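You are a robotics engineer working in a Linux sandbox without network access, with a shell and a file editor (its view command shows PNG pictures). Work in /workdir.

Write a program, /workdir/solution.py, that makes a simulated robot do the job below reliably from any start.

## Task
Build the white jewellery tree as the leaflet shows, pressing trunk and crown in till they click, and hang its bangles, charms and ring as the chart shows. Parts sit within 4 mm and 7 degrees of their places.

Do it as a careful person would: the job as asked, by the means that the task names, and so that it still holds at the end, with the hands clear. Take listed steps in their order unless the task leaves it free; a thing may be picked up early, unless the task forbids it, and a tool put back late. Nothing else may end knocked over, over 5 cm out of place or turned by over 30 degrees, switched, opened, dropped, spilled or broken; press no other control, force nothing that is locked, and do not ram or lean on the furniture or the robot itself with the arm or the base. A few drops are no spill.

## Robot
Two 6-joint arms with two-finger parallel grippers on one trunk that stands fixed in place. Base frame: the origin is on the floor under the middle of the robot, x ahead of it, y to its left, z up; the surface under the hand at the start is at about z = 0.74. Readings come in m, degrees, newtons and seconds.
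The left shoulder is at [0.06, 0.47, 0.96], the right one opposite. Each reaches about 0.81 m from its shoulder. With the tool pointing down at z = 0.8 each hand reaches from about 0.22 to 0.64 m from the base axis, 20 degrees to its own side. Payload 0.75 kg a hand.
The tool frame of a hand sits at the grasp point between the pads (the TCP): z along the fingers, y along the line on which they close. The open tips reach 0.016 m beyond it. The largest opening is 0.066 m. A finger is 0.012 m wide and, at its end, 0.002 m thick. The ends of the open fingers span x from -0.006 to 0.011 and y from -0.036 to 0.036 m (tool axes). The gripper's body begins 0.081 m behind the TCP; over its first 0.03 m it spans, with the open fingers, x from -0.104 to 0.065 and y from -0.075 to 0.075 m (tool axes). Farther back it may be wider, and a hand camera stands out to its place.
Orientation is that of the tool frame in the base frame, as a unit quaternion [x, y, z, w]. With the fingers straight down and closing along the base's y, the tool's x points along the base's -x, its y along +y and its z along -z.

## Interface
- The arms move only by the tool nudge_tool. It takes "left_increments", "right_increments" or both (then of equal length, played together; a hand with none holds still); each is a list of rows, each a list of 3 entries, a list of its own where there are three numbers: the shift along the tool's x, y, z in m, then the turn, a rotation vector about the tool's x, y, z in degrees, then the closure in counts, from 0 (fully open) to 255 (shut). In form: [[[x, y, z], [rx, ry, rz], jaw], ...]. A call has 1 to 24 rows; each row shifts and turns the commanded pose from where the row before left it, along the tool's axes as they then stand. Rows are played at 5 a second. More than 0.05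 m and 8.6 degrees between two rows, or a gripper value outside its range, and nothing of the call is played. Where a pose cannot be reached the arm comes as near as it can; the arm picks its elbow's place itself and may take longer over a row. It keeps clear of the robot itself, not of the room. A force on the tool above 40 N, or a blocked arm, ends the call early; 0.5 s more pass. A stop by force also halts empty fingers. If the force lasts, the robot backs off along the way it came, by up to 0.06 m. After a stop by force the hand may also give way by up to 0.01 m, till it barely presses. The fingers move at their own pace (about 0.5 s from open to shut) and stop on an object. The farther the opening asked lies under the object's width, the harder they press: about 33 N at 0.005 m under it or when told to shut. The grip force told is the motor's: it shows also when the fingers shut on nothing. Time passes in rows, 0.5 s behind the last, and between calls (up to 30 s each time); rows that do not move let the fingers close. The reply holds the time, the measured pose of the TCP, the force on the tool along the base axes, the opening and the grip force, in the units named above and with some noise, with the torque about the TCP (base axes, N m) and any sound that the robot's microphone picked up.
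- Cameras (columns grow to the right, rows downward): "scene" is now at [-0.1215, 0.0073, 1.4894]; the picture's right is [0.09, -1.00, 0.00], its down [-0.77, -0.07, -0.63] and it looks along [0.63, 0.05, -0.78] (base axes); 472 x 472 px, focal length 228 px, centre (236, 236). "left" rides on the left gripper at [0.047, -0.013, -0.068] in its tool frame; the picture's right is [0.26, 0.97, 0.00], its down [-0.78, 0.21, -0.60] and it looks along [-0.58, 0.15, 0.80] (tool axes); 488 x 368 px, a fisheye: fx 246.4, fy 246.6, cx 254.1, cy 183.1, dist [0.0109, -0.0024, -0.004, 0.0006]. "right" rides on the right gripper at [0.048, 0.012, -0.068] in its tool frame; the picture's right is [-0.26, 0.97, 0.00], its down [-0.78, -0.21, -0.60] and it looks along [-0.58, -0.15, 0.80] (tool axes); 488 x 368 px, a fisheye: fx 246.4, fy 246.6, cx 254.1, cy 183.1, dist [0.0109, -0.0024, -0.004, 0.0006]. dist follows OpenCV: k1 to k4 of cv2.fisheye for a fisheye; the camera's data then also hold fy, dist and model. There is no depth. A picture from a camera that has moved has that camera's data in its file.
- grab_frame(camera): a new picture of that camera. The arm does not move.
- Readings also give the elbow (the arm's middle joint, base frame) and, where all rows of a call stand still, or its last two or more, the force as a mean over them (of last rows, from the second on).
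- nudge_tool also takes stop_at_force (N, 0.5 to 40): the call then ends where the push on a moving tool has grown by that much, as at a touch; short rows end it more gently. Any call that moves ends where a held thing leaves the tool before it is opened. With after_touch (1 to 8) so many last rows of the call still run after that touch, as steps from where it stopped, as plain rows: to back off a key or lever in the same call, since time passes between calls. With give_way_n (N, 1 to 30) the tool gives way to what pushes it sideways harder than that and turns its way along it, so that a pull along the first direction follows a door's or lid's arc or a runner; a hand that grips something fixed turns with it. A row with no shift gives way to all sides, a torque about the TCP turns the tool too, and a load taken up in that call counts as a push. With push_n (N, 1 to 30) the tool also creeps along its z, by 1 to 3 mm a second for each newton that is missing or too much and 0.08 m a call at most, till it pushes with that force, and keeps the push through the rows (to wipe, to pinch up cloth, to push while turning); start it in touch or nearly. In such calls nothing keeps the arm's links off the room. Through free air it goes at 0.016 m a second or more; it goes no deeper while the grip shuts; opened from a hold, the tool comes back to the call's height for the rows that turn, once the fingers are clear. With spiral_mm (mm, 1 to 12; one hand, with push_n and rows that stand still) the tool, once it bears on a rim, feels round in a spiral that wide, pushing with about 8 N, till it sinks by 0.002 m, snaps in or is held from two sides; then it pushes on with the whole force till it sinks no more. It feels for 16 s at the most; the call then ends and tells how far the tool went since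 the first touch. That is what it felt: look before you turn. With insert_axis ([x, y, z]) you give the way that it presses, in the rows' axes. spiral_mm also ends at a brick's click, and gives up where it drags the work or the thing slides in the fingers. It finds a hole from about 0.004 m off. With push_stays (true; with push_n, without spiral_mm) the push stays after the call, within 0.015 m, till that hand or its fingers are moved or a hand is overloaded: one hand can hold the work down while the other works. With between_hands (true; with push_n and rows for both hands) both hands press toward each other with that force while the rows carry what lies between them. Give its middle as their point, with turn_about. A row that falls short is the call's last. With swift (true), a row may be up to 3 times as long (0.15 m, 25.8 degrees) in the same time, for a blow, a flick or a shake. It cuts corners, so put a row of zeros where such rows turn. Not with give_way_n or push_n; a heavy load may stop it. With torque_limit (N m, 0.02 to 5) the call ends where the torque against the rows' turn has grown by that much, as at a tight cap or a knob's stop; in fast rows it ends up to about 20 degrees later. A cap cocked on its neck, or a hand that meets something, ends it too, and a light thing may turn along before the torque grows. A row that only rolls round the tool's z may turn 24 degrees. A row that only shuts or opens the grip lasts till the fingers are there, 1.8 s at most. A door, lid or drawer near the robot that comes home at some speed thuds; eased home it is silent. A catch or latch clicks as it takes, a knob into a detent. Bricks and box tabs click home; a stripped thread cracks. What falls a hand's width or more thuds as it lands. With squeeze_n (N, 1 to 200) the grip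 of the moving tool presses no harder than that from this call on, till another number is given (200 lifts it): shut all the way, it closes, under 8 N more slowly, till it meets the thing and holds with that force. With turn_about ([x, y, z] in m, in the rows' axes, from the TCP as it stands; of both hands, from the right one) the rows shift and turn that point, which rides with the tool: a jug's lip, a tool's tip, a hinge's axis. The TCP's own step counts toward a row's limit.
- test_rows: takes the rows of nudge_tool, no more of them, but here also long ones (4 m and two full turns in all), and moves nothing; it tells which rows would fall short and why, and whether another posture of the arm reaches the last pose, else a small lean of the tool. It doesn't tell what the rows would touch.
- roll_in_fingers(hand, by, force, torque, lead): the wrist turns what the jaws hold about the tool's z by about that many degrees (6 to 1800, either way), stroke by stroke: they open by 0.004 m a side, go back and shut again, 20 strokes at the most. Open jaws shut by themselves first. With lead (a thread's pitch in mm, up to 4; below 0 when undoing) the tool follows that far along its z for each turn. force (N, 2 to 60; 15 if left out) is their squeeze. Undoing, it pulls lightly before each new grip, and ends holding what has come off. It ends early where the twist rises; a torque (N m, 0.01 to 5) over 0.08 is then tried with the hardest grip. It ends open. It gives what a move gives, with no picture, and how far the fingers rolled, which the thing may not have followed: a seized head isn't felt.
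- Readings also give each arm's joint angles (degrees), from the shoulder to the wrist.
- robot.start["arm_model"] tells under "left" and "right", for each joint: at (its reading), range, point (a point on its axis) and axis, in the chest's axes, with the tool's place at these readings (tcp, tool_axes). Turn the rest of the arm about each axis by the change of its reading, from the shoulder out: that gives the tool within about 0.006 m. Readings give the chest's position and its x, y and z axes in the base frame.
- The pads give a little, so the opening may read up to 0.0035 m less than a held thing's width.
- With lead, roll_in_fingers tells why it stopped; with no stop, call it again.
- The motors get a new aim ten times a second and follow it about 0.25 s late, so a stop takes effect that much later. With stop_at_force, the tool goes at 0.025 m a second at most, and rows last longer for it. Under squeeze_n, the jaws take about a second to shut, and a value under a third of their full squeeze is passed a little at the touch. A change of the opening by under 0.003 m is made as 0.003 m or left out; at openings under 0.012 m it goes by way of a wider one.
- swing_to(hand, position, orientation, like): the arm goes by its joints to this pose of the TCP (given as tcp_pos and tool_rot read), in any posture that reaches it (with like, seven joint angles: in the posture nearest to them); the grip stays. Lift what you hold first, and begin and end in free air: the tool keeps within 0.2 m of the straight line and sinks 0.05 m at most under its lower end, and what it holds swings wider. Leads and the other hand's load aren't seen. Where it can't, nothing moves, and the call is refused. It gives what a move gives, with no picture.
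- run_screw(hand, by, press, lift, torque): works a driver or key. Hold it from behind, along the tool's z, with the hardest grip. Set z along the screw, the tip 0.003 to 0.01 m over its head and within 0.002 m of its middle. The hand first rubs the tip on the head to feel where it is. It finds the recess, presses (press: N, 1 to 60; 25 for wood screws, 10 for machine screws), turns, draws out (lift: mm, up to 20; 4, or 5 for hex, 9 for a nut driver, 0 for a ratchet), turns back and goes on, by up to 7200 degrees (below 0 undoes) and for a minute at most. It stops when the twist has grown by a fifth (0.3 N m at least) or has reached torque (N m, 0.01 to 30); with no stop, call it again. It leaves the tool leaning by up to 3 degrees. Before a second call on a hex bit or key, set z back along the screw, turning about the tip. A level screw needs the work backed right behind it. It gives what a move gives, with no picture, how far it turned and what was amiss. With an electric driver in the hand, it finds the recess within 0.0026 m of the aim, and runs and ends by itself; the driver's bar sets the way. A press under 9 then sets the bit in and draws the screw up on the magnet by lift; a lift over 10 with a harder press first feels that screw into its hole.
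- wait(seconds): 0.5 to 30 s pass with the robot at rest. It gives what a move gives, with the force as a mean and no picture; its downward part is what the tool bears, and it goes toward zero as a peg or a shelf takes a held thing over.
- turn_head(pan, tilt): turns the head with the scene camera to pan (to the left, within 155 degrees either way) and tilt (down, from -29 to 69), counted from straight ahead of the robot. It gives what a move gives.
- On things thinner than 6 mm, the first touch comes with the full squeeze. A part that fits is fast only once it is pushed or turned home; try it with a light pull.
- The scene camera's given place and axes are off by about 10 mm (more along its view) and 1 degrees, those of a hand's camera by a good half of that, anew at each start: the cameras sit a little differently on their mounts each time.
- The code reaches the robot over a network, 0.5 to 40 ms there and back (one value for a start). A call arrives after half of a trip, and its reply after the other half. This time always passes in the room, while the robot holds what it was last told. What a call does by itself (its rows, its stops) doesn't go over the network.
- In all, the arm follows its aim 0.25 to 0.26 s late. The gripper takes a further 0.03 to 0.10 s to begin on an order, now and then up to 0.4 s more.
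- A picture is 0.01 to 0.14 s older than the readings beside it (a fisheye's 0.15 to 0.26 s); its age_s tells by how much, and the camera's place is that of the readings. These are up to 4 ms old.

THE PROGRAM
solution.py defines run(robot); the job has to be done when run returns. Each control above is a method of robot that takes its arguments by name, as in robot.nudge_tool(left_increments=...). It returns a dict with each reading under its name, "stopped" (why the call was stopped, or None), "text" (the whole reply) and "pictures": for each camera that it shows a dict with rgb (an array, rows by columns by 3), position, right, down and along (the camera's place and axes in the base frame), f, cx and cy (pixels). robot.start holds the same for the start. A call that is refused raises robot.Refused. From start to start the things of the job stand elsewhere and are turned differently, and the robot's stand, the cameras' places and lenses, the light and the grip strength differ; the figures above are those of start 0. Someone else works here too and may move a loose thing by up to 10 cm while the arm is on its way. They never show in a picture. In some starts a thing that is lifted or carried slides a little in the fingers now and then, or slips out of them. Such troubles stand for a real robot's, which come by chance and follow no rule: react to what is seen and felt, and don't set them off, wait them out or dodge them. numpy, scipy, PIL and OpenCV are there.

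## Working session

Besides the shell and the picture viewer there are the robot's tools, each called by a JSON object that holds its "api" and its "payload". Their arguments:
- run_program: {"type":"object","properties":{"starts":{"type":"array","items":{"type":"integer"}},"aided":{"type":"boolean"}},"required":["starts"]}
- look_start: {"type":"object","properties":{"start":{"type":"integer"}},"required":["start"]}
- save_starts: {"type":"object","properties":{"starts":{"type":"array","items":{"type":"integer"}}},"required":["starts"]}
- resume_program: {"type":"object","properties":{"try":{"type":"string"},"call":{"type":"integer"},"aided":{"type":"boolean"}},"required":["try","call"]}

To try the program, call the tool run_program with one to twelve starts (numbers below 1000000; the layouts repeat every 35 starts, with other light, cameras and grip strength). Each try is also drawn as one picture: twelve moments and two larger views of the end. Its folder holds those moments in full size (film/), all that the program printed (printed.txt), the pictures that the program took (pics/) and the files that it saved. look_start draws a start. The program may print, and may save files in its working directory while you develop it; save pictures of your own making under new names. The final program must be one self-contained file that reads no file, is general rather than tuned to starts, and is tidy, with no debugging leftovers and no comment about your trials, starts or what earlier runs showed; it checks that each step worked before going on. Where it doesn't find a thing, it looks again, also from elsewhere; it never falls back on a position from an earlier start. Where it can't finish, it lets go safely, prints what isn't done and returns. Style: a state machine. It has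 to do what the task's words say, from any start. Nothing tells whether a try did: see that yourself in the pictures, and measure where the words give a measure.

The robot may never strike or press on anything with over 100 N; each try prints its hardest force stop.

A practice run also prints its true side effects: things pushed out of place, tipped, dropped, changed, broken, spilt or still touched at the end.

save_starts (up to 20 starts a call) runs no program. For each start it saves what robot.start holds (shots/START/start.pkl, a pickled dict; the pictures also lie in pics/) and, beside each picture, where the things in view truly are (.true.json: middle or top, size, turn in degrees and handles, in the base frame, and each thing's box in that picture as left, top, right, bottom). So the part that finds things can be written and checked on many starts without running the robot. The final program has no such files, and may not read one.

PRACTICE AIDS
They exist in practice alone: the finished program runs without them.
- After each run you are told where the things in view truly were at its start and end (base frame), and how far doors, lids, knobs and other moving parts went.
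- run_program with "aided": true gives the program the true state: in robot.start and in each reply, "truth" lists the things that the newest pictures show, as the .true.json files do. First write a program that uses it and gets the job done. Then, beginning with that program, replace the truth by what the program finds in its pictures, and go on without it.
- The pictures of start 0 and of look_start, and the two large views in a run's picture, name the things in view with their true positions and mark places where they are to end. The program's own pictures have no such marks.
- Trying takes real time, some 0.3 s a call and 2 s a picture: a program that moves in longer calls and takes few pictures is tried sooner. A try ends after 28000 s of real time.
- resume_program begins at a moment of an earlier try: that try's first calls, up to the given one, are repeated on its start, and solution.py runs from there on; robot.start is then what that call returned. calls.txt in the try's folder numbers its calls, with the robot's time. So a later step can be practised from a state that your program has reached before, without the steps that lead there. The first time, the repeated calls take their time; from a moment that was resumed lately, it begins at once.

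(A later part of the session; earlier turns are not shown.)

```bash
cd /workdir && cat src/vision.py
```

```text
# ---------------------------------------------------------------- pictures

HUES = {GOLD: (41, 9, 0.5), RED: (353, 9, 0.55), ORANGE: (18, 7, 0.62), YELLOW: (46, 9, 0.58),
        GREEN: (138, 18, 0.35), TEAL: (176, 14, 0.4), BLUE: (214, 12, 0.52), PURPLE: (312, 22, 0.35)}


def likeness(rgb, material):
    """How much white-balanced colours look like a material (0 to 1)."""
    if material == ANY:
        return np.ones(rgb.shape[:-1], np.float32)
    r, g, b = np.moveaxis(rgb + 6, -1, 0)
    value = (r + g + b) / 3 - 6
    if material == DARK:
        return ramp(value, 90, 55)
    if material in HUES:
        hue, spread, least = HUES[material]
        hsv = cv2.cvtColor(np.float32(rgb + 2).reshape(-1, 1, 3), cv2.COLOR_RGB2HSV).reshape(rgb.shape)
        return (ramp(np.abs((hsv[..., 0] - hue + 180) % 360 - 180), 1.6 * spread, 0.8 * spread)
                * ramp(hsv[..., 1], least - 0.1, least + 0.05) * ramp(hsv[..., 2], 15, 35))
    warmth, plain = np.log(r / b), ramp(np.abs(np.log(g * g / (r * b))), 0.3, 0.15)
    if material == WOOD:
        return plain * ramp(warmth, 0.12, 0.3)
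    if material == SILVER:
        return plain * ramp(warmth, 0.5, 0.3) * ramp(warmth, -0.25, -0.1)
    return plain * ramp(warmth, 0.30, 0.17) * ramp(warmth, -0.2, -0.08) * ramp(value, 35, 60)


def sample_image(image, uv):
    shape = uv.shape[:-1]
    flat = uv.reshape(-1, 2).astype(np.float32)
    width = 512
    padded = np.zeros((len(flat) // width + 1) * width * 2, np.float32).reshape(-1, 2)
    padded[:len(flat)] = flat
    got = cv2.remap(image, padded.reshape(-1, width, 2), None, cv2.INTER_LINEAR,
                    borderMode=cv2.BORDER_REPLICATE)
    return got.reshape((-1,) + image.shape[2:])[:len(flat)].reshape(shape + image.shape[2:])


class View:
    """One picture, its lens and the frame of its camera."""

    def __init__(self, picture, node=None, balance=(1, 1, 1)):
        self.raw = np.asarray(picture["rgb"], np.uint8)
        self.focal = np.array([picture["f"], picture.get("fy", picture["f"])], float)
        self.centre = np.array([picture["cx"], picture["cy"]], float) - 0.5
        self.dist = np.array(picture["dist"], float) if picture.get("model") == "fisheye" else None
        self.told = pose(picture["position"], frame(picture["along"], picture["right"]))
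        self.node = node or Node(self.told)
        self.size = np.array(self.raw.shape[1::-1])
        self.clear = np.zeros(self.raw.shape[:2], np.uint8)
        self.clear[2:-2, 2:-2] = 1
        if self.dist is not None:
            v, u = np.indices(self.clear.shape)
            self.clear[np.hypot(u - self.centre[0], v - self.centre[1]) > 1.02 * self.focal[0]] = 0
        self.depth = 9 * np.float32(self.clear)
        self.set_balance(balance)

    def set_balance(self, balance):
        self.balance = balance
        self.rgb = cv2.GaussianBlur(np.float32(self.raw), (0, 0), 0.6) * np.float32(balance)
        self._oriented = {}

    def cover(self, corners):
        """Note that the convex hull of some points of the robot blocks the view."""
        local = apply(inv(self.node.T), corners)
        a, b = np.triu_indices(len(local), 1)
        s = np.linspace(0, 1, 9)[:, None, None]
        local = (local[a] + s * (local[b] - local[a])).reshape(-1, 3)
        local = local[local[:, 2] > 0.1 * norm(local, axis=1)]
        if len(local) > 2:
            rim = unit(local[cv2.convexHull(np.float32(local[:, :2] / local[:, 2:]), returnPoints=False)[:, 0]])
            rim = np.swapaxes(rim + s * (np.roll(rim, -1, 0) - rim), 0, 1).reshape(-1, 3)
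            mask, polygon = np.zeros_like(self.clear), [np.int32(np.rint(self.pixels(rim)))]
            cv2.polylines(cv2.fillPoly(mask, polygon, 1), polygon, True, 1, 5)
            self.depth[mask > 0] = np.minimum(self.depth[mask > 0], np.median(norm(local, axis=1)) - 0.03)

    def pixels(self, local):
        """Picture places of points given in the camera's frame."""
        if self.dist is None:
            return local[..., :2] / np.maximum(local[..., 2:], 1e-3) * self.focal + self.centre
        r = np.hypot(local[..., 0], local[..., 1]) + 1e-12
        a = np.arctan2(r, local[..., 2])
        s, k = np.minimum(a * a, 1.7), self.dist
        bent = a * (1 + s * (k[0] + s * (k[1] + s * (k[2] + s * k[3]))))
        return local[..., :2] * (bent / r)[..., None] * self.focal + self.centre

    def project(self, points):
        return self.pixels(apply(inv(self.node.T), points))

    def rays(self, uv):
        xy = (np.asarray(uv, float) - self.centre) / self.focal
        if self.dist is None:
            local = unit(np.concatenate([xy, np.ones_like(xy[..., :1])], -1))
        else:
            bent = a = norm(xy, axis=-1, keepdims=True) + 1e-12
            for _ in range(4):
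                a = bent / np.polyval(np.r_[self.dist[::-1], 1], a * a)
            local = np.concatenate([xy / bent * np.sin(a), np.cos(a)], -1)
        return local @ self.node.T[:3, :3].T

    def on_plane(self, uv, z):
        eye, rays = self.node.T[:3, 3], self.rays(uv)
        return eye + rays * (z - eye[2]) / np.minimum(rays[..., 2:], -1e-3)

    def cells(self, uv):
        """Row and column indices of picture places, held within the picture."""
        at = np.clip(np.rint(uv), 0, self.size - 1).astype(np.intp)
        return at[..., 1], at[..., 0]

    def shows(self, uv, distance):
        """Whether the view is free of the robot at these places, as far as a distance."""
        return self.depth[self.cells(uv)] > distance

    def oriented(self, blur):
        """Nearness to an edge, for each of eight directions of its normal."""
        if blur not in self._oriented:
            level = np.log(self.rgb + 25)
            gx, gy = cv2.Sobel(level, -1, 1, 0) / 8, cv2.Sobel(level, -1, 0, 1) / 8
            maps = []
            for turn in np.arange(8) * np.pi / 8:
                c, s = np.float32(np.cos(turn)), np.float32(np.sin(turn))
                across, along = gx * c + gy * s, gy * c - gx * s
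                e = np.maximum(np.sqrt(dot(across, across)) - 1.5 * np.sqrt(dot(along, along)) - 0.01, 0)
                e = e / (e + 0.08) * (self.depth > 0.1)
                if blur > 1:
                    e = cv2.dilate(e, np.ones((3, 3), np.uint8), iterations=int(blur) // 2)
                maps.append(cv2.GaussianBlur(e, (0, 0), 0.6 * blur))
            self._oriented[blur] = np.array(maps)
        return self._oriented[blur]


class Outline:
    """The samples of one body's outline that one view should show."""

    def __init__(self, view, body, occluders):
        self.view, self.body = view, body
        camera = view.node.T
        relative = inv(camera) @ body.T
        rows, R = body.shape.samples, relative[:3, :3].T
        centre, tangent, radius = apply(relative, rows[:, 0:3]), rows[:, 3:6] @ R, rows[:, 12]
        aside = cross(tangent, centre)
        reach = norm(aside, axis=1) + 1e-9
        aside /= reach[:, None]
        sine = np.clip(np.abs(radius) / reach, 0, 0.9)
        point = (centre + aside * (radius * np.sqrt(1 - sine ** 2))[:, None]
                 + cross(tangent, aside) * (np.abs(radius) * sine)[:, None])
        out = rows[:, 6:9] @ R + aside * np.sign(radius)[:, None]
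        uv, distance = view.pixels(point), norm(point, axis=1)
        facing = dot(rows[:, 9:12] @ R, point) / distance
        keep = (view.shows(uv, distance) & (point[:, 2] > 0.005) & (sine < 0.8)
                & np.where(rows[:, 15], facing * dot(out, point) < 0, facing <= -0.1 * norm(rows[:, 9:12], axis=1)))
        if keep.any():
            keep[keep] = ~hidden(camera[:3, 3], apply(camera, point[keep]), occluders)
        rows, point, tangent, out = rows[keep], point[keep], tangent[keep], out[keep]
        self.index, self.uv, self.distance = np.flatnonzero(keep), uv[keep], distance[keep]
        self.points = apply(camera, point)
        slope = (view.pixels(point[:, None] + 1e-6 * np.eye(3)) - self.uv[:, None]) / 1e-6
        run = np.einsum("ni,nij->nj", tangent, slope)
        self.normal = unit(run[:, ::-1] * [1, -1])
        self.normal *= np.where(np.einsum("ni,nij,nj->n", out, slope, self.normal) < 0, -1, 1)[:, None]
        self.gradient = np.einsum("nij,nj->ni", slope, self.normal) @ camera[:3, :3].T
        self.weight = np.minimum(norm(run, axis=1) * rows[:, 13] / 5, 1)
        self.material = rows[:, 14].astype(int)

    def find_edges(self, reach, most=4):
        """Offsets (px) and merits of the likeliest edges along each sample's normal."""
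        view, steps = self.view, np.arange(-reach - 1.5, reach + 1.6, 0.5)
        line = self.uv[:, None] + steps[:, None] * self.normal[:, None]
        beside = (self.normal[:, ::-1] * [1, -1])[:, None]
        colour = sample_image(view.rgb, np.array([line - beside, line, line + beside])).mean(0)
        change = norm(colour[:, 2:] - colour[:, :-2], axis=2)
        before, here, after = change[:, :-2], change[:, 1:-1], change[:, 2:]
        contrast = np.maximum(here - 1.5, 0) / (colour[:, 2:-2].mean(2) + 25)
        inside, fitting = colour[:, np.maximum(np.arange(len(steps) - 4) - 1, 0)], np.zeros_like(here)
        for material in np.unique(self.material):
            fitting[self.material == material] = likeness(inside[self.material == material], material)
        peak = (here >= before) & (here > after) & view.shows(line[:, 2:-2], self.distance[:, None])
        merit = peak * contrast ** 2 / (contrast ** 2 + 0.07 ** 2) * (0.15 + 0.85 * fitting)
        place = steps[2:-2] + 0.25 * (before - after) / np.minimum(before - 2 * here + after, -1e-6)
        best = np.argsort(-merit, axis=1)[:, :most]
        self.merit = np.take_along_axis(merit, best, 1)
        self.offset = np.clip(np.take_along_axis(place, best, 1), -reach - 2, reach + 2)
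        return self

    def slopes(self, node):
        """How the samples move along their normals as the node moves in its own axes."""
        sign = (node in self.body.lineage()) - (node in self.view.node.lineage())
        if not sign:
            return np.zeros((len(self.uv), 6))
        T = node.T
        return sign * np.hstack([self.gradient @ T[:3, :3],
                                 cross(self.points - T[:3, 3], self.gradient) @ T[:3, :3]])

    def support(self, within=1.0):
        """For each sample, how well an edge bears it out (0 to 1)."""
        return (self.merit * np.exp(-0.5 * (self.offset / within) ** 2)).max(1)


def assign(offset, merit, moved, spread):
    """Soft choice among each sample's edges: the offset aimed at and the trust in it."""
    share = merit * np.exp(-0.5 * ((offset - moved[:, None]) / spread) ** 2)
    total = share.sum(1)
    return (share * offset).sum(1) / (total + 1e-9), total / (total + 0.15)


def fit(pairs, free, occluders, reaches, start=None, noise=0.7):
    """Move the free nodes till the outlines of (view, body) pairs lie on edges.

    Each node's pose and covariance at the call are its prior; the first may start a
    step away from there. Gives the outlines at the end and the nodes' joint covariance.
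    """
    priors = [inv(node.local) for node in free]
    if start is not None:
        free[0].local = free[0].local @ untwist(start)
    stiffness = np.zeros((6 * len(free),) * 2)
    for k, node in enumerate(free):
        stiffness[6 * k:6 * k + 6, 6 * k:6 * k + 6] = np.linalg.inv(node.cov)
    outlines, normal = [], stiffness
    for reach in reaches:
        outlines = [o.find_edges(reach) for o in (Outline(v, b, occluders) for v, b in pairs) if len(o.uv)]
        if not outlines:
            break
        J = np.vstack([np.hstack([o.slopes(node) for node in free]) for o in outlines])
        offset, merit = np.vstack([o.offset for o in outlines]), np.vstack([o.merit for o in outlines])
        weight = np.concatenate([o.weight for o in outlines])
        pull = stiffness @ np.concatenate([twist(p @ node.local) for p, node in zip(priors, free)])
        step = np.zeros(6 * len(free))
        for spread in np.geomspace(reach / 2, max(0.5, reach / 6), 8):
            aim, trust = assign(offset, merit, J @ step, spread)
            w = weight * trust / max(noise, 0.7 * spread) ** 2
            normal = (J.T * w) @ J + stiffness
            step = np.linalg.solve(normal, J.T @ (w * aim) - pull)
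        for k, node in enumerate(free):
            node.local = node.local @ untwist(step[6 * k:])
        for o, moved in zip(outlines, np.split(J @ step, np.cumsum([len(o.uv) for o in outlines]))):
            o.offset -= moved[:, None]
            o.uv = o.uv + moved[:, None] * o.normal
    return outlines, np.linalg.inv(normal)


def agreement(outlines, body=None, view=None):
    """The share of the outlines that edges bear out, and their weight."""
    chosen = [o for o in outlines if body in (None, o.body) and view in (None, o.view)]
    total = sum(o.weight.sum() for o in chosen)
    return sum((o.weight * o.support()).sum() for o in chosen) / (total + 1e-6), total


def direction_bins(normal):
    return np.rint(np.arctan2(normal[..., 1], normal[..., 0]) * 8 / np.pi).astype(np.intp) % 8


def search(outlines, node, steps, blur):
    """Edge scores of the outlines for each of many small steps of one node."""
    score = np.zeros(len(steps))
    for o in outlines:
        sign = (node in o.body.lineage()) - (node in o.view.node.lineage())
        if not sign or not len(o.uv):
            continue
        every = max(1, len(o.uv) // 150)
        local = apply(inv(node.T), o.points[::every])
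        moved = local + sign * (steps[:, None, :3] + cross(steps[:, None, 3:], local[None]))
        cells = o.view.cells(o.view.pixels(apply(inv(o.view.node.T) @ node.T, moved)))
        score += every * o.view.oriented(blur)[(direction_bins(o.normal[::every]),) + cells] @ o.weight[::every]
    return score
```

```bash
cd /workdir && cat src/parts.py
```

```text
# ------------------------------------------------------ the kit (sizes in mm)

TABLE = 0.74

# Length, radius, turn of the arms, half sides of the peg and of the socket; long to short.
TRUNKS = ((90.5, 11.0, 24, (4.3, 5.9), (4.12, 5.63)),
          (75.5, 10.26, -26, (3.7, 5.3), (3.59, 4.91)),
          (60.5, 9.5, 22, (3.2, 4.7), (3.06, 4.26)))
CUP_REACH, CUP_DROP, CROWN_TURN = 38, 16, -32
# Outward and upward places along each bough; the third and fourth bound its dip.
BOUGHS = (((10.1, 23.4), (42.0, 32.0), (65.6, 28.4), (93.2, 28.8), (103.8, 35.0), (118.3, 46.2), (128.3, 58.1)),
          ((9.6, 23.9), (31.0, 32.0), (46.9, 28.3), (74.9, 28.8), (89.6, 37.6), (101.1, 46.8), (110.4, 60.4)),
          ((10.8, 23.5), (20.4, 30.8), (31.1, 27.8), (59.3, 28.5), (73.5, 37.2), (84.6, 46.8), (94.3, 60.2)))
TWIGS = ((((0.9, 103.4, 35.8), (8.1, 132.8, 40.2)), ((-1.7, 28.6, 31.1), (-4.7, 32.5, 52.5))),
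         (((1.8, 87.1, 35.5), (7.9, 113.7, 41.4)),), ())
CROWN_ARM = ((0, 31.0), (12.4, 52.8), (28.7, 65.4), (41.9, 63.0), (57.6, 63.7), (71.1, 74.6), (76.7, 82.1))
HEART = ((13.0, -16.0), (13.0, -29.0), (0, -44.0))
SQUARE = ((13.0, -16.0), (13.0, -44.0), (0, -44.0))
# Place and half side of the wooden holders for the trunks, the crown and the spur.
HOLDERS = ((-115, 130, 15.7), (-115, 20, 15.0), (-115, -85, 14.6), (-105, -205, 14.0), (125, 160, 14.0))
HOLDER_TOP, MAT_TOP = 26.2, 11
FOOT_PLACE = (55.3, 0, 32.6)


def tray_shape():
    shape = Shape(WOOD, 5)
    shape.box(0, 0, 160, 370, 0, MAT_TOP)
    shape.outline((0, 0, MAT_TOP), 152.9, 363.0, outward=-1)
    for x, y, half in HOLDERS:
        shape.block(x, y, half, half, MAT_TOP, HOLDER_TOP)
    shape.block(2.6, 215.3, 130.6, 13.0, MAT_TOP, 26.5)
    shape.block(28.4, -267, 33.6, 65.8, MAT_TOP, 22.2)
    shape.block(120.4, -267, 33.4, 65.8, MAT_TOP, 22.0)
    shape.block(-61.8, -322.6, 21.3, 31.2, MAT_TOP, 32.5)
    return shape


def foot_shape():
    shape = Shape(WHITE, 3)
    shape.block(-15, 0, 60.3, 102.7, -22, 0, sides=False)
    shape.outline((0, 0, 0), 4.78, 6.41, outward=-1)
    shape.outline((-55, 0, 0), 3.61, 3.73, outward=-1)
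    return shape


def trunk_shape(length, radius, turn, peg, socket):
    shape = Shape()
    shape.drum(0, length, radius, radius - 0.38)
    shape.outline((0, 0, length), *socket, outward=-1)
    shape.peg(*peg, 14.4)
    for side in (1, -1):
        out = side * rot(EZ * rad(turn))[:, 1]
        cup, bend = CUP_REACH * out + (length - CUP_DROP) * EZ, 25.0 * out + (length - 43.6) * EZ
        shape.rod(cup, cup - 18 * EZ, 8.14, flat_ends=True)
        shape.rod(cup - 18 * EZ, cup - 24 * EZ, 8.14, 5.25)
        shape.circle(cup, 8.14, EZ)
        shape.outline(cup, 3.5, 3.5, turn, -1)
        shape.rod((length - 52.1) * EZ, bend, 4.97)
        shape.rod(bend, cup - 21.3 * EZ, 4.99)
    return shape


def crown_shape():
    shape = Shape()
    shape.rod((0, 0, 0), (0, 0, 32), 8.35, 8.5, flat_ends=True)
    shape.circle(np.zeros(3), 8.35)
    shape.rod((0, 0, 32), (0, 0, 85), 4.32, 2.74)
    shape.limb([(0, 0, 85), (0, 0, 109.8)], 2.74, 2.34)
    shape.peg(2.7, 4.0, 14.0)
    for side in (1, -1):
        out = side * rot(EZ * rad(CROWN_TURN))[:, 1]
        shape.limb([r * out + z * EZ for r, z in CROWN_ARM], 3.29, 1.79)
        shape.limb([(0, 0, 71.3), (-6.2 * side, 11.8 * side, 99.1)], 1.5, 1.8)
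    return shape


def bough_shape(spine, twigs):
    shape = Shape()
    shape.rod((0, 0, 0), (0, 0, 13), 7.58, 7.29, flat_ends=True)
    shape.circle(np.zeros(3), 7.58)
    shape.ball((0, 0, 13.1), 6.88)
    shape.peg(3.3, 3.3, 12.0)
    shape.limb([(0, 0, 13.1)] + [(0, y, z) for y, z in spine], 4.04, 2.0)
    for twig in twigs:
        shape.limb(twig, 1.6, 1.8)
    return shape


def spur_shape():
    shape = Shape()
    shape.drum(0, 7.0, 11.5, 11.5)
    shape.rod((0, 0, 7), (0, 0, 30), 7.2, 6.0)
    shape.limb([(0, 0, 30), (0, 0, 46.5)], 6.0, 3.3)
    shape.peg(3.3, 3.3, 12.0)
    return shape


def bangle_shape(colour):
    shape = Shape(colour)
    shape.band(32.5, 29.3, 12.0)
    return shape


def ring_shape():
    shape = Shape(GREEN)
    shape.band(12.5, 9.3, 10.0)
    return shape


def charm_shape(metal, plate):
    shape = Shape(metal)
    shape.hoop(14.4, 1.6)
    shape.box(0, -24, 12, 7, -2, 2)
    shape.fill(grid(np.linspace(-11, 11, 5), np.linspace(-42, -19, 5), [0]), 2)
    for side in (1, -1):
        for a, b in itertools.pairwise(np.array([(side * x, y, 0) for x, y in plate])):
            shape.line(a, b, side * unit(cross(EZ, b - a)), material=ANY)
    return shape


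# ------------------------------------------------------------------- grasps

GRASP = np.dtype([("T", float, (4, 4)), ("width", float), ("cost", float)])


def pinches(centre, closing, toward, tilts, width, cost, depths=(8, 4)):
    """Tool poses that close along a direction on a place (mm), tilted about that direction."""
    tilt, side, depth = grid(rad(tilts), (1, -1), depths).T[..., None]
    y, z = side * closing, np.cos(tilt) * toward + np.sin(tilt) * cross(closing, toward)
    x = cross(y, z)
    grasps = np.zeros(len(x), GRASP)
    place = np.divide(centre, 1e3) - PAD_MIDDLE * x - (FINGER_TIP - depth / 1e3) * z
    grasps["T"][:, :3], grasps["T"][:, 3, 3] = np.stack([x, y, z, place], -1), 1
    grasps["width"], grasps["cost"] = width / 1e3, cost + 1.5 * (depth[:, 0] != depths[0])
    return grasps


def round_pinches(centre, axis, up, width, cost, depths=(8, 4)):
    """Grasps across a round stretch, from all sides; some of them close exactly level."""
    level = unit(cross(axis, up + [1e-3, 2e-3, 3e-3]))
    tilts = [tilt for tilt in range(-150, 151, 15) if abs(tilt) >= 30]
    return np.concatenate([pinches(centre, rot(axis * turn) @ level, -axis, tilts, width, cost, depths)
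                           for turn in rad(np.arange(0, 180, 15))])


def rim_pinches(radius, width, cost, depths):
    """Grasps on both faces of a ring's rim."""
    return np.concatenate([pinches(radius * out, EZ, -out, (-40, -20, 0, 20, 40), width, cost, depths)
                           for out in compass(24)])


def wall_pinches(radius, wall, cost):
    """Grasps on the inside and outside of a band's wall."""
    return np.concatenate([pinches(radius * out + 2 * end, out, -end, (-45, -20, 0, 20, 45), wall, cost, (5,))
                           for out in compass(24) for end in (EZ, -EZ)])


def turns_about_z(count, overturned=False):
    turns = [yawed((0, 0, 0), 360 * k / count) for k in range(count)]
    return np.array(turns + [T @ pose(R=rot(np.pi * EX)) for T in turns] * overturned)


def mm(*values):
    return np.array(values, float) / 1e3


class Part(Node):
    """A loose part: how it may be gripped, where the kit keeps it and where it has to go.

    The seat is its final pose on its support; the way is the list of offsets from there
    (in the support's axes) through which it is brought in.
    """

    symmetries, skews, skew_cost = turns_about_z(1), (0,), 0
    peg, clicks, slack = 0.0, False, 0.001

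    def __init__(self, name, shape, slot, support, seat, way):
        super().__init__(np.eye(4), shape)
        self.name, self.slot, self.support, self.seat, self.way = name, slot, support, seat, np.array(way)
        self.found = self.placed = False

    @property
    def goal(self):
        return self.support.T @ self.seat

    def endings(self):
        """The turns against its seat in which the part may be left, and the dislike of each."""
        turns = np.array([pose(R=rot(rad(skew) * EY)) @ self.symmetries for skew in self.skews])
        return turns.reshape(-1, 4, 4), np.repeat(np.square(self.skews) * self.skew_cost, len(self.symmetries))

    def way_out(self):
        """The lift that frees the part: along its peg if that points down, else straight up."""
        return 0.04 * (self.T[:3, 2] if self.peg and self.T[2, 2] > 0.99 else EZ)

    def nearest_turn(self, T):
        """The one of the equivalent forms of a pose that is nearest to the part's own."""
        forms = T @ self.symmetries
        return forms[np.einsum("nij,ij->n", forms[:, :3, :3], self.T[:3, :3]).argmax()]


class Trunk(Part):
    symmetries = turns_about_z(2)
    peg, clicks = 0.0145, True

    def __init__(self, name, size, support, height):
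        self.length, self.radius, self.turn = TRUNKS[size][:3]
        super().__init__(name, trunk_shape(*TRUNKS[size]), pose(mm(*HOLDERS[size][:2], HOLDER_TOP)),
                         support, pose(mm(0, 0, height)), [mm(0, 0, 26), mm(0, 0, 0)])

    def grasps(self, up):
        return np.concatenate([round_pinches(z * EZ, EZ, up, 2 * self.radius, 0)
                               for z in np.linspace(14, self.length - 10, 4)])


class Crown(Part):
    symmetries = turns_about_z(2)
    peg, clicks = 0.0145, True

    def __init__(self, support):
        super().__init__("crown", crown_shape(), pose(mm(*HOLDERS[3][:2], HOLDER_TOP)),
                         support, pose(mm(0, 0, support.length)), [mm(0, 0, 26), mm(0, 0, 0)])

    def grasps(self, up):
        out = rot(EZ * rad(CROWN_TURN))[:, 1]
        return np.concatenate([round_pinches(z * EZ, EZ, up, width, cost)
                               for z, width, cost in ((13, 16.8, 0), (23, 16.8, 0), (60, 7, 3))]
                              + [round_pinches(r * out + 63 * EZ, out, up, 5.5, 5) for r in (-50, 50)])


class Bough(Part):
    peg = 0.012

    def __init__(self, name, size, rank, support, side):
        self.spine = np.array(BOUGHS[size])
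        cup = yawed(mm(0, 0, support.length - CUP_DROP), support.turn + 90 * (1 + SIDE[side]))
        super().__init__(name, bough_shape(BOUGHS[size], TWIGS[size]),
                         pose(mm(-114 + 46.8 * rank, 215.7, 26.7), rot(-rad(4) * EX)),
                         support, cup @ pose(mm(0, CUP_REACH, 0)), [mm(0, 0, 22), mm(0, 0, 0)])

    def grasps(self, up):
        spine = np.c_[np.zeros(len(self.spine)), self.spine]
        return np.concatenate([round_pinches(10 * EZ, EZ, up, 14.8, 0)]
                              + [round_pinches(spine[k] + share * (spine[k + 1] - spine[k]), unit(spine[k + 1] - spine[k]),
                                               up, width, cost, (5,))
                                 for k, share, width, cost in ((0, 0.5, 7.2, 1), (2, 0.25, 6.2, 1), (2, 0.75, 6, 1),
                                                               (4, 0.5, 4.9, 2))])


class Spur(Part):
    symmetries = turns_about_z(4)
    peg = 0.012

    def __init__(self, foot):
        super().__init__("spur", spur_shape(), pose(mm(*HOLDERS[4][:2], HOLDER_TOP)),
                         foot, pose(mm(-55, 0, 0)), [mm(0, 0, 22), mm(0, 0, 0)])

    def grasps(self, up):
        return np.concatenate([round_pinches(z * EZ, EZ, up, width, cost)
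                               for z, width, cost in ((5, 23, 1), (20, 13, 0), (36, 10, 2))])


class Ring(Part):
    symmetries = turns_about_z(24, overturned=True)

    def __init__(self, spur):
        super().__init__("green ring", ring_shape(), None, spur, pose(mm(0, 0, 12)),
                         [mm(0, 0, 52), mm(0, 0, 28), mm(0, 0, 5)])

    def grasps(self, up):
        return np.concatenate([round_pinches(z * EZ, EZ, up, 25, 0, (6, 4)) for z in (-4, 0, 4)]
                              + [rim_pinches(11, 10, 2, (4,))])


class Bangle(Part):
    symmetries, skews, skew_cost = turns_about_z(24, overturned=True), (0, -15, 15, -30, 30), 0.015
    slack = 0.004

    def __init__(self, name, colour, slot, bough):
        (dip, height), tip = bough.spine[2:4].mean(0), bough.spine[-1, 0]
        upright = rot(np.pi / 2 * EX)
        super().__init__(name, bangle_shape(colour), pose(mm(*slot, 43.4), upright),
                         bough, pose(mm(0, dip, height - 26), upright),
                         [mm(2, tip - dip + 26, 42), mm(2, tip - dip - 8, 40), mm(0, 0, 20), mm(0, 0, 3)])

    def grasps(self, up):
        return np.concatenate([rim_pinches(31, 12, 0, (6,)), wall_pinches(31, 3.2, 1.5)])


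class Charm(Part):
    symmetries = np.array([np.eye(4), pose(R=rot(np.pi * EY))])
    skews, skew_cost, slack = (0, -15, 15, -30, 30, -45, 45), 0.005, 0.002

    def __init__(self, name, metal, plate, slot, crown, side):
        arm, upright = yawed((0, 0, 0), CROWN_TURN + 90 * (1 + SIDE[side])), rot(np.pi / 2 * EX)
        super().__init__(name, charm_shape(metal, plate), pose(mm(*slot, 55), upright),
                         crown, arm @ pose(mm(0, 50, 53), upright),
                         apply(arm, [mm(0, 42, 31), mm(0, 26, 28), mm(0, 12, 15), mm(0, 0, 8), mm(0, 0, 2)]))

    def grasps(self, up):
        return np.concatenate([rim_pinches(14.4, 3.2, 0.5, (4,)),
                               pinches((0, -31, 0), EZ, EY, range(-120, 121, 15), 4, 0, (3,))])


def kit(foot):
    """All the parts in the leaflet's order, each bound for its place on the chart."""
    sizes, trunks = ("long", "medium", "short"), []
    for size, word in enumerate(sizes):
        trunks.append(Trunk(word + " trunk", size, *((trunks[-1], trunks[-1].length) if trunks else (foot, 0))))
    crown, spur = Crown(trunks[-1]), Spur(foot)
    boughs = {(word, side): Bough(f"{word} {side} bough", size, 2 * size + k, trunks[size], side)
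              for size, word in enumerate(sizes) for k, side in enumerate(("right", "left"))}
    bangles = [Bangle(name + " bangle", colour, slot, boughs[place]) for name, colour, slot, place in (
        ("teal", TEAL, (120, -267), ("long", "left")), ("purple", PURPLE, (120, -215), ("long", "right")),
        ("yellow", YELLOW, (28, -215), ("medium", "left")), ("red", RED, (120, -319), ("medium", "right")),
        ("orange", ORANGE, (28, -319), ("short", "left")), ("blue", BLUE, (28, -267), ("short", "right")))]
    charms = [Charm("square charm", SILVER, SQUARE, (-62, -345), crown, "left"),
              Charm("heart charm", GOLD, HEART, (-62, -300), crown, "right")]
    return trunks + [crown] + list(boughs.values()) + [spur, Ring(spur)] + bangles + charms
```

```bash
cd /workdir && cat src/arm.py
```

```text
# ------------------------------------------------------------------ an arm

class Setback(Exception):
    """A step has not worked; the state machine decides how to go on."""


LEVERS = np.array([0.65, 0.65, 0.45, 0.15, 0.2, 0.08])
PARKED = rad([-15, -20, 95, 0, 80, 0])
FRICTION_LEAD = rad([[-0.2, 0.15], [-2.8, -0.4], [-0.9, 0.6]])
STIFFNESS = np.array([250, 190, 420, 60, 60, 20])


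class Arm:
    """Drives one arm, and learns from its camera where the tool truly is.

    The errors are those of the arm's stand (6), of its joint readings (6), of the tool
    in the present posture (6) and of the camera's mount (6), kept by a Kalman filter.
    """

    PLAY = slice(12, 18)
    SPREAD = np.r_[mm(15, 15, 3), rad([0.4, 0.4, 0.6]), rad([1, 1, 1, 2.5, 2, 2.5]),
                   mm(0.5, 0.5, 0.5), rad([0.15] * 3), mm(0.3, 0.5, 0.3), rad([0.2] * 3)]

    def __init__(self, robot, hand):
        self.robot, self.hand, self.gripper = robot, hand, Gripper(hand)
        self.errors, self.cov = np.zeros(24), np.diag(self.SPREAD ** 2)
        self.mount, self.balance = MOUNT[hand], np.ones(3)
        self.tool, self.other, self.held, self.jaw, self.sounds = Node(np.eye(4)), None, None, 0, ""
        self.q = read_joints(hand, robot.start)
        self.aim, self.heading, self.leads = self.q.copy(), np.zeros(3), FRICTION_LEAD.copy()
        self.read(robot.start)

    # What the readings mean

    def read(self, reply):
        q = read_joints(self.hand, reply)
        fade = np.ones(24)
        fade[self.PLAY] = 0.98 * math.exp(-norm(q - self.q) / 0.8)
        self.errors *= fade
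        self.cov = self.cov * np.outer(fade, fade) + np.diag((1 - fade ** 2) * self.SPREAD ** 2)
        self.q, self.reply, self.opening = q, reply, reply[self.hand + "_opening"]
        self.tool.local = self.tool_at(q)

    def _stand(self, errors):
        return pose(SHOULDER[self.hand]) @ untwist(errors) @ pose(-SHOULDER[self.hand])

    def tool_at(self, q, errors=None):
        errors = self.errors if errors is None else errors
        return self._stand(errors) @ forward(self.hand, q + errors[6:12]) @ untwist(errors[self.PLAY])

    def camera(self, errors=None):
        errors = self.errors if errors is None else errors
        return self.tool_at(self.q, errors) @ untwist(errors[18:]) @ self.mount

    def camera_slopes(self):
        back = inv(self.camera())
        return np.array([twist(back @ self.camera(self.errors + step)) / 1e-5 for step in 1e-5 * np.eye(24)]).T

    def camera_node(self):
        node, slopes = Node(self.camera()), self.camera_slopes()
        node.cov = slopes @ self.cov @ slopes.T
        return node

    def learn(self, seen):
        """Take in the camera pose that a picture has shown, fitted with camera_node as its prior."""
        for _ in range(2):
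            slopes = self.camera_slopes()
            expected = slopes @ self.cov @ slopes.T
            gain = self.cov @ slopes.T @ np.linalg.inv(expected)
            self.errors += gain @ twist(inv(self.camera()) @ seen.T)
        values, vectors = np.linalg.eigh(self.cov - gain @ (expected - seen.cov) @ gain.T)
        self.cov = vectors * np.maximum(values, 1e-9) @ vectors.T
        self.tool.local = self.tool_at(self.q)

    def solve(self, T):
        """Joint readings of both postures for true tool poses, and their room to the limits."""
        q, room = postures(self.hand, inv(self._stand(self.errors)) @ T @ inv(untwist(self.errors[self.PLAY])))
        return q - self.errors[6:12], room

    def follow(self, poses, like=None):
        """The joint path through tool poses, keeping the present posture or a given one."""
        path = [self.q if like is None else like]
        for choices in self.solve(np.array(poses))[0]:
            choices = path[-1] + (choices - path[-1] + np.pi) % (2 * np.pi) - np.pi
            path.append(choices[norm(choices - path[-1], axis=1).argmin()])
        return path[1:]

    def links(self, q):
        """Beads that fill the forearm and the wrist."""
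        elbow, wrist, _, T = chain(self.hand, q + self.errors[6:12])
        centres = np.stack([elbow + s * (wrist - elbow) for s in np.linspace(0, 1, 8)]
                           + [wrist + 0.035 * T[..., :3, 2]], -2)
        return np.concatenate([apply(self._stand(self.errors), centres), np.full(centres.shape[:-1] + (1,), 0.055)], -1)

    def beads(self):
        hand = self.gripper.beads(self.opening)
        return np.vstack([np.c_[apply(self.tool.T, hand[:, :3]), hand[:, 3] + 0.002], self.links(self.q)])

    # Moving

    def call(self, control, **arguments):
        try:
            reply = control(**arguments)
        except self.robot.Refused as refusal:
            raise Setback(f"a move of the {self.hand} arm was refused: {refusal}") from None
        self.read(reply)
        self.other.read(reply)
        self.sounds += str(reply.get("heard") or "")
        return reply

    def nudge(self, rows, **options):
        return self.call(self.robot.nudge_tool, **{self.hand + "_increments": rows}, **options)

    def still(self, count):
        return [[[0, 0, 0], [0, 0, 0], self.jaw]] * count

    def ease(self):
        """Command the pose at which the arm stays where it is without pressing."""
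        self.aim, self.heading = self.q + np.r_[self.leads.mean(1), 0, 0, 0], np.zeros(3)
        T = forward(self.hand, self.aim)
        self.call(self.robot.swing_to, hand=self.hand, position=T[:3, 3].tolist(),
                  orientation=Rotation.from_matrix(T[:3, :3]).as_quat().tolist(),
                  like=list(self.reply[self.hand + "_joint angles"]))

    def rest(self, rows=1):
        """Take the lead off the joints, so that the arm neither presses nor creeps."""
        self.heading = np.zeros(3)
        self.play([np.r_[self.q[:3] + self.leads.mean(1), self.q[3:]]], rows)

    def play(self, aims, rest=0, **options):
        """Command joint aims in turn, in rows that keep within the limits."""
        rows = []
        for aim in aims:
            distance, angle = gap(forward(self.hand, self.aim), forward(self.hand, aim))
            poses = forward(self.hand, np.linspace(self.aim, aim, 2 + int(max(distance / 0.046, angle / 8))))
            steps = [twist(inv(A) @ B) for A, B in itertools.pairwise(poses)]
            rows += [[step[:3].tolist(), deg(step[3:]).tolist(), self.jaw] for step in steps]
            self.aim = np.array(aim)
        rows += self.still(rest)
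        for first in range(0, len(rows), 24):
            stopped = self.nudge(rows[first:first + 24], **options)["stopped"]
            if stopped:
                self.ease()
                raise Setback(stopped)
        distance, angle = gap(forward(self.hand, self.aim), forward(self.hand, self.q))
        if distance > 0.1 or angle > 12:
            self.ease()
            raise Setback(f"the {self.hand} arm has not followed its path")
        if abs(self.aim[3] - self.q[3]) > rad(90):
            self.ease()

    def travel(self, path, pace=0.035, stay=False):
        """Go through joint waypoints, leading each big joint by what its friction takes.

        An arm that is to stay gives up that lead at the end, for it would creep on.
        """
        aims, lead, turned = [], np.r_[(self.aim - self.q)[:3], 0, 0, 0], self.q[:3].copy()
        for a, b in itertools.pairwise([self.q] + list(path)):
            distance, angle = np.sum([gap(*pair) for pair in itertools.pairwise(self.tool_at(np.linspace(a, b, 5)))], 0)
            count = 1 + int(max(distance / pace, angle / 7.5, deg(np.abs(b - a).max()) / 12))
            for q in np.linspace(a, b, count + 1)[1:]:
                for j in range(3):
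                    if abs(q[j] - turned[j]) > rad(0.1):
                        self.heading[j], turned[j] = np.sign(q[j] - turned[j]), q[j]
                        lead[j] = self.leads[j, int(self.heading[j] > 0)]
                aims.append(q + lead)
        if stay:
            self.play(aims + [aims[-1], q + np.r_[self.leads.mean(1), 0, 0, 0]], rest=2)
            dev.note("stay", self.hand, deg(q), deg(self.q - q), self.heading, deg(lead[:3]))
            self.heading[:] = 0
        else:
            self.play(aims, rest=1)
            dev.note("travel", self.hand, deg(q), deg(self.q - q), self.heading, deg(lead[:3]))
            self._note_leads(np.abs(self.heading), 0.5)

    def _note_leads(self, driven, share):
        for j in np.flatnonzero(driven):
            k = int(self.heading[j] > 0)
            seen = np.clip((self.aim - self.q)[j] - FRICTION_LEAD[j, k], -rad(1.5), rad(1.5)) + FRICTION_LEAD[j, k]
            self.leads[j, k] += share * (seen - self.leads[j, k])

    def settle(self, target, within=0.001, point=None, tries=5):
        """Correct until a point that rides with the tool is where the target pose puts it."""
        point = np.zeros(3) if point is None else apply(inv(self.tool.T), point)
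        for attempt in range(tries + 1):
            T = self.tool.T
            miss = np.r_[apply(target, point) - apply(T, point), 0.035 * rotvec(target[:3, :3] @ T[:3, :3].T)]
            dev.note("settle", self.hand, attempt, miss * 1e3, "lead", deg(self.aim - self.q), self.heading)
            if attempt == tries or (norm(miss[:3]) < within and norm(miss[3:]) < max(within, 0.0008)):
                return norm(miss[:3])
            J = jacobian(self.hand, self.q + self.errors[6:12])
            J = np.vstack([J[:3] + cross(J[3:].T, T[:3, :3] @ point).T, 0.035 * J[3:]])
            options = []
            for shoulder, elbow in itertools.product((0, 1), repeat=2):
                A = J * [1, shoulder, elbow, 1, 1, 1]
                step = np.linalg.solve(A.T @ A + 5e-5 * np.eye(6), A.T @ miss)
                reversals = np.sum((np.sign(step[1:3]) != self.heading[1:]) * [shoulder, elbow])
                options.append((norm(A @ step - miss) + 5e-4 * reversals + 1e-4 * (shoulder + elbow), step))
            step = min(options, key=lambda option: option[0])[1]
            before, lead, driven = self.q, self.aim - self.q, np.abs(step[:3]) > rad(0.02)
            for j in np.flatnonzero(driven & (np.sign(step[:3]) != self.heading)):
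                self.heading[j] = np.sign(step[j])
                lead[j] += 0.8 * (self.leads[j, int(step[j] > 0)] - lead[j])
            if attempt:
                lead[:3] += stuck * driven * self.heading * rad([0.04, 0.15, 0.15])
            self.play([self.q + step + np.clip(lead, -rad(4.5), rad(4.5))], rest=1)
            stuck = driven & ((self.q - before)[:3] * self.heading < 0.25 * np.abs(step[:3]))
            self._note_leads(driven & ~stuck, 0.5)

    def glide(self, target, within=None, point=None, pace=0.012):
        """Move the tool in a straight line; with a tolerance, settle there."""
        start = self.tool.T
        count = 1 + int(gap(start, target)[0] / pace)
        self.travel(self.follow([blend(start, target, (k + 1) / count) for k in range(count)]), 1.2 * pace)
        return self.settle(target, within, point) if within else None

    def push(self, target, force):
        """Aim at a tool pose, with each joint wound up by its share of a force."""
        q = self.follow([target])[0]
        lead = jacobian(self.hand, q)[:3].T @ force / STIFFNESS
        self.heading = np.sign(q - self.q)[:3]
        share = ramp((q - self.q)[:3], -rad(0.3), rad(0.3))
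        share[1] = self.heading[1] = 1
        lead[:3] += self.leads[:, 0] + share * (self.leads[:, 1] - self.leads[:, 0])
        self.play([q + lead], rest=1)

    def set_jaws(self, opening, rest=3, **options):
        self.jaw = int(np.clip(round(255 * (1 - opening / FULL_OPENING)), 0, 255))
        if rest:
            self.nudge(self.still(rest), **options)


# --------------------------------------------------------------- free space

class Space:
    """What one arm has to keep clear of: beads, boxes and the table."""

    FAR = 0.03

    def __init__(self, arm, beads, boxes, load=None):
        self.arm, self.beads, self.boxes = arm, beads, boxes
        self.load = np.zeros((0, 4)) if load is None else load
        groups = [beads[beads[:, 3] < 0.005], beads[(beads[:, 3] >= 0.005) & (beads[:, 3] < 0.02)],
                  beads[beads[:, 3] >= 0.02]]
        self.trees = [(cKDTree(group[:, :3]), np.r_[group[:, 3], 0]) for group in groups if len(group)]

    def _from_boxes(self, points):
        distance = points[..., 2] - TABLE
        for back, half, top in self.boxes:
            low = points[..., 2] < top + 0.09
            out = np.abs(apply(back, points[low])) - half
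            distance[low] = np.minimum(distance[low], np.maximum(np.maximum(out[:, 0], out[:, 1]), out[:, 2]))
        return distance

    def around(self, points, radii):
        """The least room around each set of beads."""
        distance = self._from_boxes(points)
        for tree, sizes in self.trees:
            nearest, index = tree.query(points, distance_upper_bound=np.max(radii) + sizes.max() + self.FAR)
            distance = np.minimum(distance, nearest - sizes[index])
        return (distance - radii).min(-1)

    def hand_room(self, tools, opening):
        """The room around the gripper at each of some tool poses."""
        room, hand = [], self.arm.gripper.beads(opening)
        for T in np.array_split(tools, 1 + len(tools) // 200):
            least = (self._from_boxes(apply_each(T, hand[:, :3])) - hand[:, 3]).min(1)
            local = np.float32(self.beads[:, :3]) @ np.float32(T[:, :3, :3]) - np.float32(T[:, None, :3, 3] @ T[:, :3, :3])
            out = np.abs(local - np.float32([-0.023, 0, -0.075])) - np.float32([0.093, 0.078, 0.094])
            i, k = np.nonzero(np.maximum(np.maximum(out[..., 0], out[..., 1]), out[..., 2]) < self.beads[:, 3] + self.FAR)
            np.minimum.at(least, i, self.arm.gripper.distance(local[i, k], opening) - self.beads[k, 3])
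            room.append(least)
        return np.minimum(np.concatenate(room), self.FAR)

    def room(self, q, opening=None):
        """The room around the arm, the gripper and its load in each of some postures."""
        tools, links = self.arm.tool_at(q), self.arm.links(q)
        room = np.minimum(self.hand_room(tools, self.arm.opening if opening is None else opening),
                          self.around(links[..., :3], links[..., 3]))
        if len(self.load):
            room = np.minimum(room, self.around(apply_each(tools, self.load[:, :3]), self.load[:, 3]))
        return room

    def blocks(self, eye, points):
        """Which points cannot be seen from the eye."""
        rays, spare = points - eye, 0.014
        along = np.clip((self.beads[:, :3] - eye) @ unit(rays).T, 0, norm(rays, axis=1) - spare)
        miss = norm(eye + along[..., None] * unit(rays) - self.beads[:, None, :3], axis=2)
        steps = eye + np.linspace(0.1, 0.95, 18)[:, None, None] * rays
        return (miss < self.beads[:, 3:] + 0.003).any(0) | (self._from_boxes(steps) < 0).any(0)

    def route(self, goal):
        """Joint waypoints to a goal through a lazily checked road map; None where there is no way."""
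        ends = np.array([self.arm.q, goal])
        end_room = self.room(ends)
        for margin, count in ((0.025, 0), (0.025, 70), (0.02, 200), (0.01, 300)):
            def free(q):
                near_ends = end_room - 0.002 + 0.2 * norm((q[:, None] - ends) * LEVERS, axis=2)
                return self.room(q) > np.minimum(margin, near_ends.min(1))

            between = ends[0] + np.clip(random.uniform(-0.6, 1.6, (count, 1)), 0, 1) * (ends[1] - ends[0])
            detours = rad(random.normal([-8, -22, 8, 0, 0, 0], [16, 16, 22, 15, 25, 20], (count, 6)))
            stops = np.clip(between + random.uniform(0.1, 1.3, (count, 1)) * detours, JOINT_LOW, JOINT_HIGH)
            stops = np.vstack([ends, stops[free(stops)]]) if count else ends
            lengths = norm((stops[:, None] - stops) * LEVERS, axis=2) + 0.03
            checked = set()
            for _ in range(1 + count):
                before, way = dijkstra(lengths, indices=0, return_predecessors=True)[1], [1]
                if before[1] < 0:
                    break
                while way[0]:
                    way.insert(0, before[way[0]])
                for a, b in set(itertools.pairwise(way)) - checked:
                    if free(np.linspace(stops[a], stops[b], 3 + int(lengths[a, b] / 0.015))[1:-1]).all():
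                        checked.add((a, b))
                    else:
                        lengths[a, b] = lengths[b, a] = 0
                if checked.issuperset(itertools.pairwise(way)):
                    return list(stops[way[1:]])
        return None
```

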